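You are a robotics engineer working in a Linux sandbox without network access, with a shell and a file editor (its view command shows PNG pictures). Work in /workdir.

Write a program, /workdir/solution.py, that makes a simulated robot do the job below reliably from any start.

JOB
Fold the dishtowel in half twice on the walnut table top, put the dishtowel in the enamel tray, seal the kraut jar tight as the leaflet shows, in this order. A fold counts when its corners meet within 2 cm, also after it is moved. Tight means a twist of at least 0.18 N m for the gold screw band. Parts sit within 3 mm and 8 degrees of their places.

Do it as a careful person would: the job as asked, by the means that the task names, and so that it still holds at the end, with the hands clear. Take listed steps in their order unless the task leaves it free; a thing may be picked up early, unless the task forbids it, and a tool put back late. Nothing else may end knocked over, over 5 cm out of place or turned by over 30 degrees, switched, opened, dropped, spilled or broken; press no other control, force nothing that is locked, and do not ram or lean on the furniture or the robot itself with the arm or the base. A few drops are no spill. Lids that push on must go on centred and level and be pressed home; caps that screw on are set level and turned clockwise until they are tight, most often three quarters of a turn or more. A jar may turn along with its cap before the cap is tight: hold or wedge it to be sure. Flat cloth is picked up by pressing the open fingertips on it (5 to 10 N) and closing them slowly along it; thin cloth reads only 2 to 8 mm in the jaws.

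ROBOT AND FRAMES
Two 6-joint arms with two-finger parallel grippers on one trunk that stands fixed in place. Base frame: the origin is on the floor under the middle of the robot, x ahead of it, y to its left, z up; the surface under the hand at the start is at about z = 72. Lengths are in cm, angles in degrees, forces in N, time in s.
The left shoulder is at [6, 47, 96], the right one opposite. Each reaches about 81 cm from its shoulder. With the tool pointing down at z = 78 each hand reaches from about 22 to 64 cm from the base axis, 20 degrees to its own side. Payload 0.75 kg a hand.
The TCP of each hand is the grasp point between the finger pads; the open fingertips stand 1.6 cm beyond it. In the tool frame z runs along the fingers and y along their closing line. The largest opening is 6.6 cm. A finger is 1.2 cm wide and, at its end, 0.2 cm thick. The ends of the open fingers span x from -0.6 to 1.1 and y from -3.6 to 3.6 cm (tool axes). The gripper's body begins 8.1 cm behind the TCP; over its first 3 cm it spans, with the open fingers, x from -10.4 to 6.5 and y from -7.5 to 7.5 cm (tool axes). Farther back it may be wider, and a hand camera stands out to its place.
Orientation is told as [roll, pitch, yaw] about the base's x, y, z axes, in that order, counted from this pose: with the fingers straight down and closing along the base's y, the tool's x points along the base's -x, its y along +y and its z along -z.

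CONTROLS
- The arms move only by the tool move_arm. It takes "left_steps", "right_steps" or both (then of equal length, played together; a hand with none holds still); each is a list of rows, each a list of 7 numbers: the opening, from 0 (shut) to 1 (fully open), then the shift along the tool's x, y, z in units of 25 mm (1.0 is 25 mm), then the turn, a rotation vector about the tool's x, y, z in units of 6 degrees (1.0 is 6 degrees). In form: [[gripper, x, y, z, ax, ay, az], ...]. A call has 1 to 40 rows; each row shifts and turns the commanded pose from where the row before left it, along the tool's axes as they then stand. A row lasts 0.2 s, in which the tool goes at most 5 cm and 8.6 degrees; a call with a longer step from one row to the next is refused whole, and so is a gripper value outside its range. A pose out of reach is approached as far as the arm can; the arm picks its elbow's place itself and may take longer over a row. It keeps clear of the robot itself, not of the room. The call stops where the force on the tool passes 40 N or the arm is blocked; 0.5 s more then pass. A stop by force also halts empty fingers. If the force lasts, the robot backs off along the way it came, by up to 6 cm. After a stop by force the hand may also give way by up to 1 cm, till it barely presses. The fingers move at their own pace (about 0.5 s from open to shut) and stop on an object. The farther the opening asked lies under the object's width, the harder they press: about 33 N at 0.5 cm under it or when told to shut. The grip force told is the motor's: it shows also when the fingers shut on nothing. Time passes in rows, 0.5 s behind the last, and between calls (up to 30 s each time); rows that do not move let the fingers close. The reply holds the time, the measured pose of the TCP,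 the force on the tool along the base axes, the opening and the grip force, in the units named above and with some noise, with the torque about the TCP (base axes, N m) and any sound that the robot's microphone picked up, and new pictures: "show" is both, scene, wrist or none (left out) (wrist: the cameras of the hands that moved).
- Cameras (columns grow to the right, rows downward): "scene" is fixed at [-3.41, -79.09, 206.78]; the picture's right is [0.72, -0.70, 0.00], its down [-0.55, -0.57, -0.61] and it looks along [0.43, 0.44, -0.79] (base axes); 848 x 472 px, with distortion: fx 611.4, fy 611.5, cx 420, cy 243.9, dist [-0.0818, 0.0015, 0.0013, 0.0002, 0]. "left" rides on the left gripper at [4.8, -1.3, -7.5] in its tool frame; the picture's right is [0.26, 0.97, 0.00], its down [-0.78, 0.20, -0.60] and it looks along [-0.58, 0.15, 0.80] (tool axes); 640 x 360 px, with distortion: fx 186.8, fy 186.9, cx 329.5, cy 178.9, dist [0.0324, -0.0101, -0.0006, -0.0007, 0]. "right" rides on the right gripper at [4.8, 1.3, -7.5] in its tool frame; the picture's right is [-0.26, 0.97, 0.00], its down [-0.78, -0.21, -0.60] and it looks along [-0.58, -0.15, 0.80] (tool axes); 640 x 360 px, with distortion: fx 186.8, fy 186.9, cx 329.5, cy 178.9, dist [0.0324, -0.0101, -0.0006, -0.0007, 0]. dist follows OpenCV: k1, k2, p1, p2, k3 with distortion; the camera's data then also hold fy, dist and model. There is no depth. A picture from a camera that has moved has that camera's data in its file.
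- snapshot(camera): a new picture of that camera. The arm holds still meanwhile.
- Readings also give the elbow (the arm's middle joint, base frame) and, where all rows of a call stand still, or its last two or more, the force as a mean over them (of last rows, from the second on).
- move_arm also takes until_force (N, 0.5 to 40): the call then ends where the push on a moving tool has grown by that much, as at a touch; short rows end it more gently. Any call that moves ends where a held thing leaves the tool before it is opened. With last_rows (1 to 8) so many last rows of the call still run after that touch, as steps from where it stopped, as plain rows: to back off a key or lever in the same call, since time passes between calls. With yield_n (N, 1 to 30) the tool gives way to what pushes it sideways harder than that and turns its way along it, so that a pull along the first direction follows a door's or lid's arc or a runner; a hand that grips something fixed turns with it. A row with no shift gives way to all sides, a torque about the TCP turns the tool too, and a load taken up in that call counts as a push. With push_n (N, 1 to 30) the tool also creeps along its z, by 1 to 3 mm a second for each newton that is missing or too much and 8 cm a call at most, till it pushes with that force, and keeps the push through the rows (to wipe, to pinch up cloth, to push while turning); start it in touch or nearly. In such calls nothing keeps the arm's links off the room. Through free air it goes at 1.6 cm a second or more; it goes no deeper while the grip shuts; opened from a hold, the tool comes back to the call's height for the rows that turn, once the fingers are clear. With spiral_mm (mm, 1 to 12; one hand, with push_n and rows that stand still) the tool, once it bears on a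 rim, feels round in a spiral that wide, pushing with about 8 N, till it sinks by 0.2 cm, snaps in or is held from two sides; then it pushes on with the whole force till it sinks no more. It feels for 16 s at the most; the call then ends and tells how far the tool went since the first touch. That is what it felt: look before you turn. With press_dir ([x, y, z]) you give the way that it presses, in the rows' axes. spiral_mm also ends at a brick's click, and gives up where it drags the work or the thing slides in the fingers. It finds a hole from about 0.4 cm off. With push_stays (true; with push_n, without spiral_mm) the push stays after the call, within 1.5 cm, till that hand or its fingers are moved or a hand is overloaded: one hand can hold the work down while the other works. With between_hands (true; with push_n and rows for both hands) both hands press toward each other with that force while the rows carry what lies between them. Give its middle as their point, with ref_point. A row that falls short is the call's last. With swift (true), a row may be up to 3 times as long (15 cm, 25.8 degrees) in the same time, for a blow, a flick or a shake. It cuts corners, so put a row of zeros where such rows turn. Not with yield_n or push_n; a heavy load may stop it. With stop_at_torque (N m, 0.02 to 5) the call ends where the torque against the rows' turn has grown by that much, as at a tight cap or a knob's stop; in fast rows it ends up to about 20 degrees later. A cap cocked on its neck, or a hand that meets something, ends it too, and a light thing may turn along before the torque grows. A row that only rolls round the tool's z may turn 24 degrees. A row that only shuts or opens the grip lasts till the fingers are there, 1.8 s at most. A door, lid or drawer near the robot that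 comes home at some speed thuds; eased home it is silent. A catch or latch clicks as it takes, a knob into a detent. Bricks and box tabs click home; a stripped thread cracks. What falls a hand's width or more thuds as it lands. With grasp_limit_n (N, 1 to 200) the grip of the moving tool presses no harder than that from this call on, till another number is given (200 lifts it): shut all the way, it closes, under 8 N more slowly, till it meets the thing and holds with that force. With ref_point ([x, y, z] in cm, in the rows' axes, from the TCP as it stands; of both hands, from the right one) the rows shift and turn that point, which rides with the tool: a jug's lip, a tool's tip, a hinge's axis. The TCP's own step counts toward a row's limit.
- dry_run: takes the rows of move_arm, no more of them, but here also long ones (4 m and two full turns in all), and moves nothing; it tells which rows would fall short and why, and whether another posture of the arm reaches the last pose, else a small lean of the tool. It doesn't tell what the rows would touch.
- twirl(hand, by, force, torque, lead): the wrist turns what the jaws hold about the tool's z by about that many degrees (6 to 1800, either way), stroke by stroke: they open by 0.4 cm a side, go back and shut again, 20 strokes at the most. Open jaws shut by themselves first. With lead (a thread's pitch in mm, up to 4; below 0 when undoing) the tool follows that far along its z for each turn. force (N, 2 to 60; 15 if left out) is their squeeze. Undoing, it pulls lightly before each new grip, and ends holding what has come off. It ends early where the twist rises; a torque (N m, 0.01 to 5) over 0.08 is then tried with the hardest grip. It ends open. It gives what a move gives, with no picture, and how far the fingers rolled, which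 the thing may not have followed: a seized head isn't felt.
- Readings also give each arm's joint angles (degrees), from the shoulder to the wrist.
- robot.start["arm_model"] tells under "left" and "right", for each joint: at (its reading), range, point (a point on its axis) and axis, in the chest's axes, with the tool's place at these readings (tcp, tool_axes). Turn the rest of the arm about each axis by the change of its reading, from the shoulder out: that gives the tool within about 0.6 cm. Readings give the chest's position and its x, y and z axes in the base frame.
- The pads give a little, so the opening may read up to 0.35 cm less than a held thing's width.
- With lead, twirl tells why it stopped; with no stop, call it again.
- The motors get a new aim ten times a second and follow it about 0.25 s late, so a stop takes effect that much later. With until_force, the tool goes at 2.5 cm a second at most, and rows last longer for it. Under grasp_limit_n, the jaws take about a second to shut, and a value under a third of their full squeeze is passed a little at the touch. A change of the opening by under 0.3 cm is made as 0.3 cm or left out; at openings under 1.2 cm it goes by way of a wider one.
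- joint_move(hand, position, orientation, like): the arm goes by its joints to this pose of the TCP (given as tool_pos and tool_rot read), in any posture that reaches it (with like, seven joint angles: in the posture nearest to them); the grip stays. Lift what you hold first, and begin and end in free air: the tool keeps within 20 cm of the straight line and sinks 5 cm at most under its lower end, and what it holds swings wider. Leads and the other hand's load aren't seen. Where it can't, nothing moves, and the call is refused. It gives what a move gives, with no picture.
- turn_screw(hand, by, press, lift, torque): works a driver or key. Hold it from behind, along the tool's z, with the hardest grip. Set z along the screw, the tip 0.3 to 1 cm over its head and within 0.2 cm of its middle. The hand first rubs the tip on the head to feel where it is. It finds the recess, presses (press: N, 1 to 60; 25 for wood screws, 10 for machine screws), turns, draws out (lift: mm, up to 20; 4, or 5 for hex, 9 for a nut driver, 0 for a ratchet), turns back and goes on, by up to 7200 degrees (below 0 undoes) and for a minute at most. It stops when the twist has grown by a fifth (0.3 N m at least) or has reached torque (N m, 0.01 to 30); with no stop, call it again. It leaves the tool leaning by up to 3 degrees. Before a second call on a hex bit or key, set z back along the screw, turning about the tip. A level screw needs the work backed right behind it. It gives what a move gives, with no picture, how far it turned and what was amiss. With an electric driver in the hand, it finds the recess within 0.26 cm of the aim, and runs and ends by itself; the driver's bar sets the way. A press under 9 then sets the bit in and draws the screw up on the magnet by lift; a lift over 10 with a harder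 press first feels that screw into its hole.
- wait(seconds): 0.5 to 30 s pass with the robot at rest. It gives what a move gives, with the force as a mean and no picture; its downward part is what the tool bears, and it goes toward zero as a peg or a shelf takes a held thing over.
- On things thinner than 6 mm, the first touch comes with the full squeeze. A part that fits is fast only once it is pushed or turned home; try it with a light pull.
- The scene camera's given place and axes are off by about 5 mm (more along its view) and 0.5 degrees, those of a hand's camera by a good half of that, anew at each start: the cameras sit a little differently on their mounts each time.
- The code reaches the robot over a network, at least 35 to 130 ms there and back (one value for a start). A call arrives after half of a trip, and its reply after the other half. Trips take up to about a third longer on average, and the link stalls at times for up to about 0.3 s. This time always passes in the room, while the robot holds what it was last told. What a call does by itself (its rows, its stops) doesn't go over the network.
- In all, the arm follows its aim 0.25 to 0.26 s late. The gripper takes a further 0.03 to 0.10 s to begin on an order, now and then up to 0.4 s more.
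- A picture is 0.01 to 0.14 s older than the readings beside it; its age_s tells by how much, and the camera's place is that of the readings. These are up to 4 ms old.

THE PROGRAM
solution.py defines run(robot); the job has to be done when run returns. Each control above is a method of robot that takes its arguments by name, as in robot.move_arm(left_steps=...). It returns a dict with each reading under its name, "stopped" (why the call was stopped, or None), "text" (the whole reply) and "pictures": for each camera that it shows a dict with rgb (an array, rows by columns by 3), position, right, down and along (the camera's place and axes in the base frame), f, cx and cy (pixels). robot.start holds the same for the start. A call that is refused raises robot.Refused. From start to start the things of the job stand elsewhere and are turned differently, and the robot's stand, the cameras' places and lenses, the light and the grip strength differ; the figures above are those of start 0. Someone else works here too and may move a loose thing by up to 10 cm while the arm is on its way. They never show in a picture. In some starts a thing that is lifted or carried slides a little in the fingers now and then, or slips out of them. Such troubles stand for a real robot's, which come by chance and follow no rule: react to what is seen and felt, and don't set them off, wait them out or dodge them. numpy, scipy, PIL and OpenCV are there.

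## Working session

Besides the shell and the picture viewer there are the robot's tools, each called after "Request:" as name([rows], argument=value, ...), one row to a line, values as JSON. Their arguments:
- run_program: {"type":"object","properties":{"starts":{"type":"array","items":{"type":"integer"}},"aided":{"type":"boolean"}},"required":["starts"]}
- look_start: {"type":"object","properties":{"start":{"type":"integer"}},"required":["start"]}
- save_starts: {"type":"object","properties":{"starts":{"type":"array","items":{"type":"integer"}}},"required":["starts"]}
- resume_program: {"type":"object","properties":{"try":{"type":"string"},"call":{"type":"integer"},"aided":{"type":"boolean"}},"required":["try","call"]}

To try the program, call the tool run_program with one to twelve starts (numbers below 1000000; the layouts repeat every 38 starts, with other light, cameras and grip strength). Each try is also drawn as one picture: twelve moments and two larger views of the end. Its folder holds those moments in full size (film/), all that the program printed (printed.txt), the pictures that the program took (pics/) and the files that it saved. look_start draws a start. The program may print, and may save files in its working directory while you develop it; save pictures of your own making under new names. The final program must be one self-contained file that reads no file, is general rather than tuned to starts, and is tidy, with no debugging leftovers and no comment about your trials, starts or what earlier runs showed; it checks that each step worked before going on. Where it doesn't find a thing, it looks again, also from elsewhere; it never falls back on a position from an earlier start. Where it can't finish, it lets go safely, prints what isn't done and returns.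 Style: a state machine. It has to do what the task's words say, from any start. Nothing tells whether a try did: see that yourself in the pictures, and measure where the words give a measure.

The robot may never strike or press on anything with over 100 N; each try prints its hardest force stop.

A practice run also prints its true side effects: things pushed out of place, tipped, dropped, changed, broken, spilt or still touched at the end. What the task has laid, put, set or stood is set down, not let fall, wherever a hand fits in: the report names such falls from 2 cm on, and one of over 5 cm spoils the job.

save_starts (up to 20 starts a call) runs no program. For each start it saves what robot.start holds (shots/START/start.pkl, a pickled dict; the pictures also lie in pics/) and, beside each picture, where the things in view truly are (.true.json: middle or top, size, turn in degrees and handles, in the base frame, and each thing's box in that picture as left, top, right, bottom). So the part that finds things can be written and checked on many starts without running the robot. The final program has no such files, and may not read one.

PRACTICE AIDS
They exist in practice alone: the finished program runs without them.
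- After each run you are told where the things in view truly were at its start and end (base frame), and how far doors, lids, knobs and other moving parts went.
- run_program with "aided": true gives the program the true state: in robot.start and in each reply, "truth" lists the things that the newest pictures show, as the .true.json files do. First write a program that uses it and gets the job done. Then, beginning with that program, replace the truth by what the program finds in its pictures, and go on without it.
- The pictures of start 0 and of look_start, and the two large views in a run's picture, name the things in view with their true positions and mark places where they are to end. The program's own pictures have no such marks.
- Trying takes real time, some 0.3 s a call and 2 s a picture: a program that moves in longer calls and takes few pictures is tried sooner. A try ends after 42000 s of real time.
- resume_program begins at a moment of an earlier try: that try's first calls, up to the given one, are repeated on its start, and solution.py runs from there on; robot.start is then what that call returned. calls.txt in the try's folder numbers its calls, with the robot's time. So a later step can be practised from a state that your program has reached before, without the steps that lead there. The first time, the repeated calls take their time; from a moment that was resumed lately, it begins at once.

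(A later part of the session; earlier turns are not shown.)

```bash
cd /workdir; ls; ls src dev; wc -l src/* dev/cl*.py dev/z1.py dev/harness.py
```

```text
dev
mk.sh
ov.py
ov.txt
ov2.py
pics
runs
shots
solution.py
src
start0
v
dev:
a3.py
cal
cl.py
cl2.py
cl3.py
cl4.py
cl5.py
cm.py
col.py
data.py
e1.py
e2.py
e3.py
e4.py
e5.py
e6.py
fing.py
fr.py
fr2.py
fr3.py
geo.py
harness.py
j1.py
j2.py
k2.py
kin.py
kv.py
lay.py
lg.sh
loc0.py
m1.py
mock.py
mockc.py
mockd.py
mont.py
ortho.py
ortho2.py
ovl.py
pl.py
recal.py
reg.py
sfm.py
sm.sh
src.py
t.py
tcal.py
tcal2.py
vis0.py
x1.py
x10.py
x11.py
x2.py
x3.py
x4.py
x5.py
x6.py
x7.py
x8.py
x9.py
xlib.py
y1.py
z1.py

src:
a_base.py
b_view.py
c_rig.py
d_body.py
e_scene.py
f_hand.py
g_seal.py
   312 src/a_base.py
   270 src/b_view.py
   110 src/c_rig.py
   212 src/d_body.py
   131 src/e_scene.py
   260 src/f_hand.py
   263 src/g_seal.py
    72 dev/cl.py
   137 dev/cl2.py
    75 dev/cl3.py
    55 dev/cl4.py
    59 dev/cl5.py
    35 dev/z1.py
    57 dev/harness.py
  2048 total
```

```bash
cd /workdir; cat src/a_base.py src/c_rig.py
```

```text
"""Fold a dishtowel twice, lay it in the tray, and seal the kraut jar with its airlock lid.

Lengths are in cm and angles in degrees. A pose is a pair (position, axes as columns).
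"""
import functools
import itertools

import cv2
import numpy as np
from scipy import ndimage, optimize, sparse

X, Y, UP = np.eye(3)
TABLE = 72.0
FINGER = 1.6        # from the TCP to the fingertips
JAWS = 6.6          # largest opening
JOINTS = [0, 1, 3, 4, 5, 6]
POINTING_DOWN = np.diag([-1.0, 1.0, -1.0])
FINGER_SECTIONS = np.array([        # corners of a finger's cross sections, from its inner face
    [[-half, 0, z], [half, 0, z], [half, thick, z], [-half, thick, z]]
    for z, half, thick in ((1.6, 0.62, 0.25), (0, 0.9, 0.8), (-2.8, 1.5, 2.2), (-3.8, 2.2, 4.0), (-8, 2.4, 4.3))])


class Trouble(Exception):
    """A step did not work."""


# ---------------------------------------------------------------- geometry

def norm(v):
    return np.linalg.norm(v, axis=-1)


def unit(v):
    v = np.asarray(v, float)
    return v / np.maximum(norm(v), 1e-12)[..., None]


def turn(vector):
    """Rotation matrix of a rotation vector."""
    return cv2.Rodrigues(np.radians(np.asarray(vector, float)))[0]


def turn_of(matrix):
    """Rotation vector of a rotation matrix."""
    half = (matrix - matrix.T)[[2, 0, 1], [1, 2, 0]] / 2
    cosine = (np.trace(matrix) - 1) / 2
    if cosine < -0.99:
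        return np.degrees(cv2.Rodrigues(np.ascontiguousarray(matrix))[0].ravel())
    return unit(half) * np.degrees(np.arctan2(norm(half), cosine))


def angle(a, b):
    return np.degrees(np.arccos(np.clip(np.sum(unit(a) * unit(b), -1), -1, 1)))


def swing(a, b):
    """The smallest rotation that takes direction a to direction b."""
    return turn(unit(np.cross(a, b) + 1e-9 * Y) * angle(a, b))


def bearing(v):
    return np.degrees(np.arctan2(v[1], v[0]))


def toward(heading):
    return turn(UP * heading) @ X


def wrap(degrees, period=360):
    return (degrees + period / 2) % period - period / 2


def at_height(point, z):
    return np.array([point[0], point[1], z], float)


def tool_axes(heading, tilt=0.0, roll=0.0):
    """Fingers down with the camera behind them, then tipped forward along the heading."""
    return turn(UP * heading) @ turn(-Y * tilt) @ turn(X * roll) @ POINTING_DOWN


def grid(low, high, step, z):
    """Points over a rectangle of the plane at height z, x along the rows and y along the columns."""
    xs, ys = (np.arange(low[k], high[k], step) for k in (0, 1))
    return np.stack(np.meshgrid(xs, ys, [z], indexing="ij"), -1)[:, :, 0]


def box_distance(beyond):
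    """Signed distance from a box, given how far points lie beyond its faces."""
    return norm(np.maximum(beyond, 0)) + np.minimum(beyond.max(-1), 0)


def raised(pose, height):
    return pose[0] + UP * height, pose[1]


def cross_matrix(v):
    return np.cross(np.eye(3), v[..., None, :])


# ---------------------------------------------------------------- arms

class Arm:
    """Kinematics of one arm, with its calibration and an estimate of its joints' friction.

    A joint moves only once its command leads it by more than its friction holds. The lead
    needed is the middle of that dead band plus or minus its half width; both are tracked.
    """

    STIFFNESS = np.array([300.0, 300, 300, 60, 60, 60])     # N cm per degree
    HALF_BAND = np.array([0.16, 0.0, 0.45, 0.18, 0.25, 0.16])
    FINE_GAIN = np.array([4.0, 22, 6, 2, 2.5, 1.5])         # lead per degree still to go

    def __init__(self, name, reading):
        self.name = name
        model = reading["arm_model"][name]
        chest = np.round(reading["chest position"], 1)
        self.home = np.array(model["at"])[JOINTS]
        self.limits = np.array(model["range"])[JOINTS]
        self.pivots = np.array(model["point"])[JOINTS] + chest
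        self.hinges = unit(np.array(model["axis"])[JOINTS])
        self.tool = np.array(model["tcp"]) + chest, turn(turn_of(np.array(model["tool_axes"]).T))
        self.shoulder = self.pivots[1]
        self.hand = np.sign(self.hinges[0, 2])          # the arms are mirror images
        self.wrist_length = norm(self.tool[0] - self.pivots[4])
        self.span = norm(self.pivots[2] - self.shoulder) + norm(self.pivots[4] - self.pivots[2])
        self.offsets, self.sag, self.white = np.zeros(6), np.zeros(6), np.ones(3)
        self.band = np.zeros((6, 2))
        self.band_doubt = np.tile(np.diag([0.5, 0.04]) ** 2, (6, 1, 1))
        self.read(reading)
        self.opening = self.width
        self.forget_command()
        camera = reading["pictures"][name]
        position, axes = self.command
        self.mount = (axes.T @ (camera["position"] - position), axes.T @ camera_axes(camera))

    def forward(self, q):
        """Tool pose and Jacobian (per degree) for joint angles q."""
        axes, shift, hinges, pivots = np.eye(3), np.zeros(3), [], []
        for hinge, pivot, change in zip(self.hinges, self.pivots, q - self.home):
            hinges.append(axes @ hinge)
            pivots.append(axes @ pivot + shift)
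            step = turn(hinge * change)
            shift = shift + axes @ (pivot - step @ pivot)
            axes = axes @ step
        position, hinges = axes @ self.tool[0] + shift, np.array(hinges)
        levers = np.radians(np.cross(hinges, position - np.array(pivots)))
        return position, axes @ self.tool[1], np.vstack([levers.T, hinges.T])

    def inverse(self, position, axes, q):
        for _ in range(60):
            p, r, jacobian = self.forward(q)
            error = np.r_[position - p, turn_of(axes @ r.T)]
            if np.abs(error).max() < 1e-3:
                break
            step = np.linalg.solve(jacobian.T @ jacobian + 1e-5 * np.eye(6), jacobian.T @ error)
            q = q + step * min(1, 15 / np.abs(step).max())
        return q

    def levers(self, q):
        """Lever of the hand's weight about each joint."""
        _, axes, jacobian = self.forward(q)
        return -np.degrees(jacobian[2]) + np.cross(jacobian[3:].T, 11 * axes[:, 2])[:, 2]

    def true_pose(self, q):
        return self.forward(q + self.offsets + self.sag * self.levers(q))[:2]

    def joints_for(self, position, axes, near=None):
        """Joint readings at which the tool truly has this pose."""
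        if near is None:
            near = np.array([0.0, 15, 90, 0, 70, 0])
            near[0] = self.hand * bearing(position - self.wrist_length * axes[:, 2] - self.shoulder)
            upright = swing(axes[:, 2], -UP) @ axes
            near[5] = wrap(near[0] - self.hand * bearing(-upright[:, 0]))
        q = self.inverse(position, axes, near + self.offsets) - self.offsets
        return q - self.sag * self.levers(q)

    def stretch(self, position, axes):
        """How much the arm lacks of being straight."""
        return self.span - norm(position - self.wrist_length * axes[:, 2] - self.shoulder)

    def reaches(self, position, axes, spare=2.5):
        if self.stretch(position, axes) < spare:
            return False
        q = self.joints_for(position, axes)
        return bool(np.all((q > self.limits[:, 0] + 4) & (q < self.limits[:, 1] - 4)) and abs(q[3]) < 110 and q[4] > 18
                    and norm(self.true_pose(q)[0] - position) < 0.1)

    @property
    def pose(self):
        return self.true_pose(self.q)

    def camera_pose(self, q):
        position, axes = self.true_pose(q)
        return position + axes @ self.mount[0], axes @ self.mount[1]

    def read(self, reading):
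        """Take the joint angles, refined by the tool's pose, whose position has finer digits."""
        roll, pitch, yaw = reading[self.name + "_tool_rot"]
        q = np.array(reading[self.name + "_joint angles"])[JOINTS]
        position, axes, jacobian = self.forward(q)
        error = np.r_[reading[self.name + "_tool_pos"] - position, turn_of(tool_axes(yaw, -pitch, roll) @ axes.T)]
        weighted = jacobian.T * [25, 25, 25, 1, 1, 1]
        self.q = q + np.linalg.solve(weighted @ jacobian + np.eye(6), weighted @ error)
        self.width = reading[self.name + "_gripper_width"]
        self.force = np.array(reading.get(self.name + "_mean force", reading[self.name + "_wrist_force"]))
        self.torque = np.array(reading[self.name + "_wrist_torque"])

    def forget_command(self):
        """The robot has made the measured pose its commanded one."""
        self.aim = self.q.copy()
        self.command = self.forward(self.aim)[:2]
        self.goal, self.push = self.pose, np.zeros(3)
        self.band[:, 0] = 0
        self.band_doubt[:, 0, :] = self.band_doubt[:, :, 0] = 0
        self.band_doubt[:, 0, 0] = 0.3 ** 2

    def dead_band(self, q):
        load = max(self.levers(q)[1], 10)
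        middle = self.band[:, 0] + [0, 0.4 - 0.026 * load, 0.05, 0, -0.05, 0]
        half = self.band[:, 1] + self.HALF_BAND + [0, 0.026 * load, 0, 0, 0, 0]
        return middle, np.maximum(half, 0.03)

    def learn_friction(self, before):
        """Kalman update of the dead bands after a move through free air."""
        middle, half = self.dead_band(self.q)
        travel = min(norm(self.q - before), 40)
        self.band_doubt += np.diag([0.04 + 0.008 * travel, 0.001 * travel]) ** 2
        for j in np.flatnonzero(np.abs(self.stroke) > 0.25):
            row = np.array([1, np.sign(self.stroke[j])])
            surprise = self.farthest[j] - self.q[j] - row[1] * half[j] - middle[j]
            gain = self.band_doubt[j] @ row / (row @ self.band_doubt[j] @ row + 0.08 ** 2)
            self.band[j] += gain * surprise
            self.band_doubt[j] -= np.outer(gain, row @ self.band_doubt[j])
        self.band[:, 0] += 0.5 * (np.abs(self.stroke) <= 0.25) * np.clip(self.wanted - self.q, -0.15, 0.15)

    def error(self):
        """How far the fingers are from their goal."""
        (p0, r0), (p1, r1) = self.pose, self.goal
        return norm(p1 - p0) + 2 * np.radians(norm(turn_of(r0.T @ r1)))

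    def split_turn(self, pose):
        """The turn from the goal to a pose, as a swing and a spin that the wrist's range allows."""
        whole, spin = self.goal[1].T @ pose[1], 0.0
        if norm(turn_of(whole)) > (45 if abs(self.q[5]) < 125 else 8):
            spin = self.hand * (self.joints_for(*pose)[5] - self.joints_for(*self.goal)[5])
        return turn_of(whole @ turn(-UP * spin)), spin

    def turn_to(self, pose):
        rest, spin = self.split_turn(pose)
        return norm(rest + UP * spin)

    def path(self, pose, count):
        """Poses on the straight way from the goal to a pose, which becomes the goal."""
        (p0, r0), (p1, r1) = self.goal, pose
        rest, spin = self.split_turn(pose)
        self.goal = np.array(p1, float), r1
        return [(p0 + (p1 - p0) * t, r0 @ turn(rest * t) @ turn(UP * spin * t))
                for t in np.arange(1, count + 1) / count]

    def row_toward(self, aim, opening):
        """The longest allowed row toward these joint angles."""
        self.aim = aim
        position, axes, _ = self.forward(aim)
        shift = self.command[1].T @ (position - self.command[0])
        spin = turn_of(self.command[1].T @ axes)
        share = 1 / max(1, norm(shift) / 4.9, norm(spin) / 8.5)
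        self.arrived = share == 1
        self.command = self.command[0] + self.command[1] @ shift * share, self.command[1] @ turn(spin * share)
        return [float(np.clip(opening / JAWS, 0, 1)), *(shift * share / 2.5).tolist(), *(spin * share / 6).tolist()]

    def rows(self, poses, openings, pushes):
        """Rows that lead each joint by its friction, and by what makes the tool push as asked."""
        rows, q = [], self.q
        self.wanted, self.stroke = self.q, np.zeros(6)
        for pose, opening, push in zip(poses, openings, pushes):
            q = self.joints_for(*pose, q)
            step = q - self.wanted
            self.stroke = np.where(step * self.stroke < -1e-4, 0, self.stroke) + step
            self.wanted = q
            middle, half = self.dead_band(q)
            lead = middle + half * np.tanh(self.FINE_GAIN * self.stroke / half)
            lead += np.degrees(self.forward(q)[2][:3].T @ push) / self.STIFFNESS
            rows.append(self.row_toward(q + lead, opening))
        while not self.arrived:
            rows.append(self.row_toward(self.aim, self.opening))
        self.farthest = self.aim
        return rows

    def stirring_rows(self, point, shift, radius, phase):
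        """Rows that shift a point of the tool and swing it out and back in a level spiral.

        The motion comes mostly from the wrist, so that the big joints keep pressing down.
        """
        position, _, jacobian = self.forward(self.q)
        ease = np.array([0.3, 0, 0.1, 1, 1, 0])
        motion = jacobian[:3] + np.radians(np.cross(jacobian[3:].T, point - position)).T
        joints = ease[:, None] * np.linalg.pinv(motion * ease)
        centre = self.aim + joints @ shift
        offsets = [radius * np.sin(np.pi * step / 18) ** 0.6 * toward(phase + 55 * step) for step in range(1, 18)]
        return [self.row_toward(centre + joints @ offset, self.opening) for offset in offsets + [np.zeros(3)]]

    def rolling_rows(self, degrees, pace):
        """Rows that turn the last joint alone, clockwise as seen from behind the hand."""
        count, spin = int(np.ceil(abs(degrees) / pace)), turn(UP * degrees)
        self.command, self.goal = (self.command[0], self.command[1] @ spin), (self.goal[0], self.goal[1] @ spin)
        self.aim = self.inverse(*self.command, self.aim + np.eye(6)[5] * self.hand * degrees)
        return [[float(self.opening / JAWS), 0, 0, 0, 0, 0, float(degrees / count / 6)]] * count

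    def resting_row(self):
        """A row that takes the lead off the joints, which would else creep on."""
        return self.row_toward(self.wanted + self.dead_band(self.wanted)[0], self.opening)


# ---------------------------------------------------------------- moving

class Rig:
    """The robot, moved in true poses."""

    def __init__(self, robot):
        self.robot = robot
        self.left, self.right = self.arms = [Arm(name, robot.start) for name in ("left", "right")]
        self.stopped = None

    def call(self, control, **arguments):
        reply = getattr(self.robot, control)(**arguments)
        if "left_tool_pos" in reply:
            for arm in self.arms:
                arm.read(reply)
        return reply

    def look(self, arm):
        return View(self.call("snapshot", camera=arm.name)["pictures"][arm.name], arm)

    def move(self, plans, speed=14.0, free=True, still=0, may_stop=False, **options):
        """Lead each arm in plans through its list of poses, all in step. Returns the reply.

        A pose may carry two more items: the opening to arrive with, and the force to push with.
        With free set the hands are taken to touch nothing, so that their lag tells of friction.
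        """
        tracks = {arm: ([], [], []) for arm in plans}
        for stage in zip(*plans.values()):
            stage = [(way[:2], arm.opening if len(way) < 3 or way[2] is None else way[2], way[3] if len(way) > 3 else 0 * UP)
                     for arm, way in zip(plans, stage)]
            count = int(np.ceil(max(max(norm(pose[0] - arm.goal[0]) / (0.2 * speed), norm(push - arm.push) / 4,
                                        arm.turn_to(pose) / min(6.5, 0.5 * speed + 1), 1)
                                    for arm, (pose, _, push) in zip(plans, stage))))
            for arm, (pose, opening, push) in zip(plans, stage):
                poses, openings, pushes = tracks[arm]
                poses.extend(arm.path(pose, count))
                openings.extend(np.linspace(arm.opening, opening, count + 1)[1:])
                pushes.extend(np.linspace(arm.push, push, count + 1)[1:])
                arm.opening, arm.push = opening, push
        before = {arm: arm.q for arm in plans}
        rows = {arm: arm.rows(*track) for arm, track in tracks.items()}
        total = max(map(len, rows.values())) + still
        for arm, listed in rows.items():
            listed.extend([[listed[-1][0]] + [0] * 6] * (total - len(listed)))
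            if free and still:
                listed.append(arm.resting_row())
        total += bool(free and still)
        show = options.pop("show", None)
        for part in np.array_split(np.arange(total), -(-total // 40)):
            if show and part[-1] == total - 1:
                options["show"] = show
            reply = self.play({arm: [listed[i] for i in part] for arm, listed in rows.items()}, **options)
            if self.stopped:
                break
        if free and not self.stopped:
            for arm in plans:
                arm.learn_friction(before[arm])
        if self.stopped and not may_stop:
            raise Trouble("a move was cut short: " + self.stopped)
        return reply

    def move_and_look(self, plans, **options):
        pictures = self.move(plans, still=1, show="wrist", **options)["pictures"]
        return [View(pictures[arm.name], arm) for arm in plans]

    def play(self, rows, **options):
        """Play ready-made rows for some arms."""
        reply = self.call("move_arm", **{arm.name + "_steps": listed for arm, listed in rows.items()}, **options)
        self.stopped = reply["stopped"] or next((key for key in reply if "out of reach" in key), None)
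        if self.stopped:
            for arm in rows:
                arm.forget_command()
        return reply

    def grip(self, arms, *openings, **options):
        """Take the fingers through these openings while the hands stay as they are."""
        for arm in arms:
            arm.opening = openings[-1]
        return self.play({arm: [[float(opening / JAWS)] + [0] * 6 for opening in openings] for arm in arms}, **options)

    def roll(self, arm, degrees, pace=20, **options):
        return self.play({arm: arm.rolling_rows(degrees, pace)}, **options)

    def settle(self, arms, within=0.05, tries=6):
        """Correct the hands until they are at their goals. Returns the largest error left."""
        for attempt in range(tries + 1):
            errors = [arm.error() for arm in arms]
            off = [arm for arm, error in zip(arms, errors) if error > within]
            if not off or attempt == tries:
                return max(errors)
            self.move({arm: [arm.goal] for arm in off}, still=1)


CALIBRATION_POSES = [       # of the left hand: x, y, z, heading, tilt, roll
    (33, 16, 98, -25, 15, 0), (38, 15, 91, -40, 15, 10), (46, 16, 89, -50, 5, -10), (48, 20, 90, -10, 5, -14),
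    (42, 22, 95, 0, 25, 0), (32, 24, 91, 15, 10, 14), (29, 34, 97, 5, 28, 0), (32, 42, 90, -15, 5, -14),
    (38, 48, 96, -30, 25, 8), (48, 46, 90, -65, 8, 14), (52, 38, 92, -40, 15, -8), (46, 36, 102, -5, 25, 0),
    (44, 32, 90, 35, 5, 0), (38, 28, 100, -20, 5, 0),
]


def survey(rig):
    """Take both hand cameras round the table and return their views."""
    views = []
    for x, y, z, heading, tilt, roll in CALIBRATION_POSES:
        views += rig.move_and_look({arm: [(np.array([x, side * y, z]), tool_axes(side * heading, tilt, side * roll), JAWS)]
                                    for arm, side in ((rig.left, 1), (rig.right, -1))})
    return views
```

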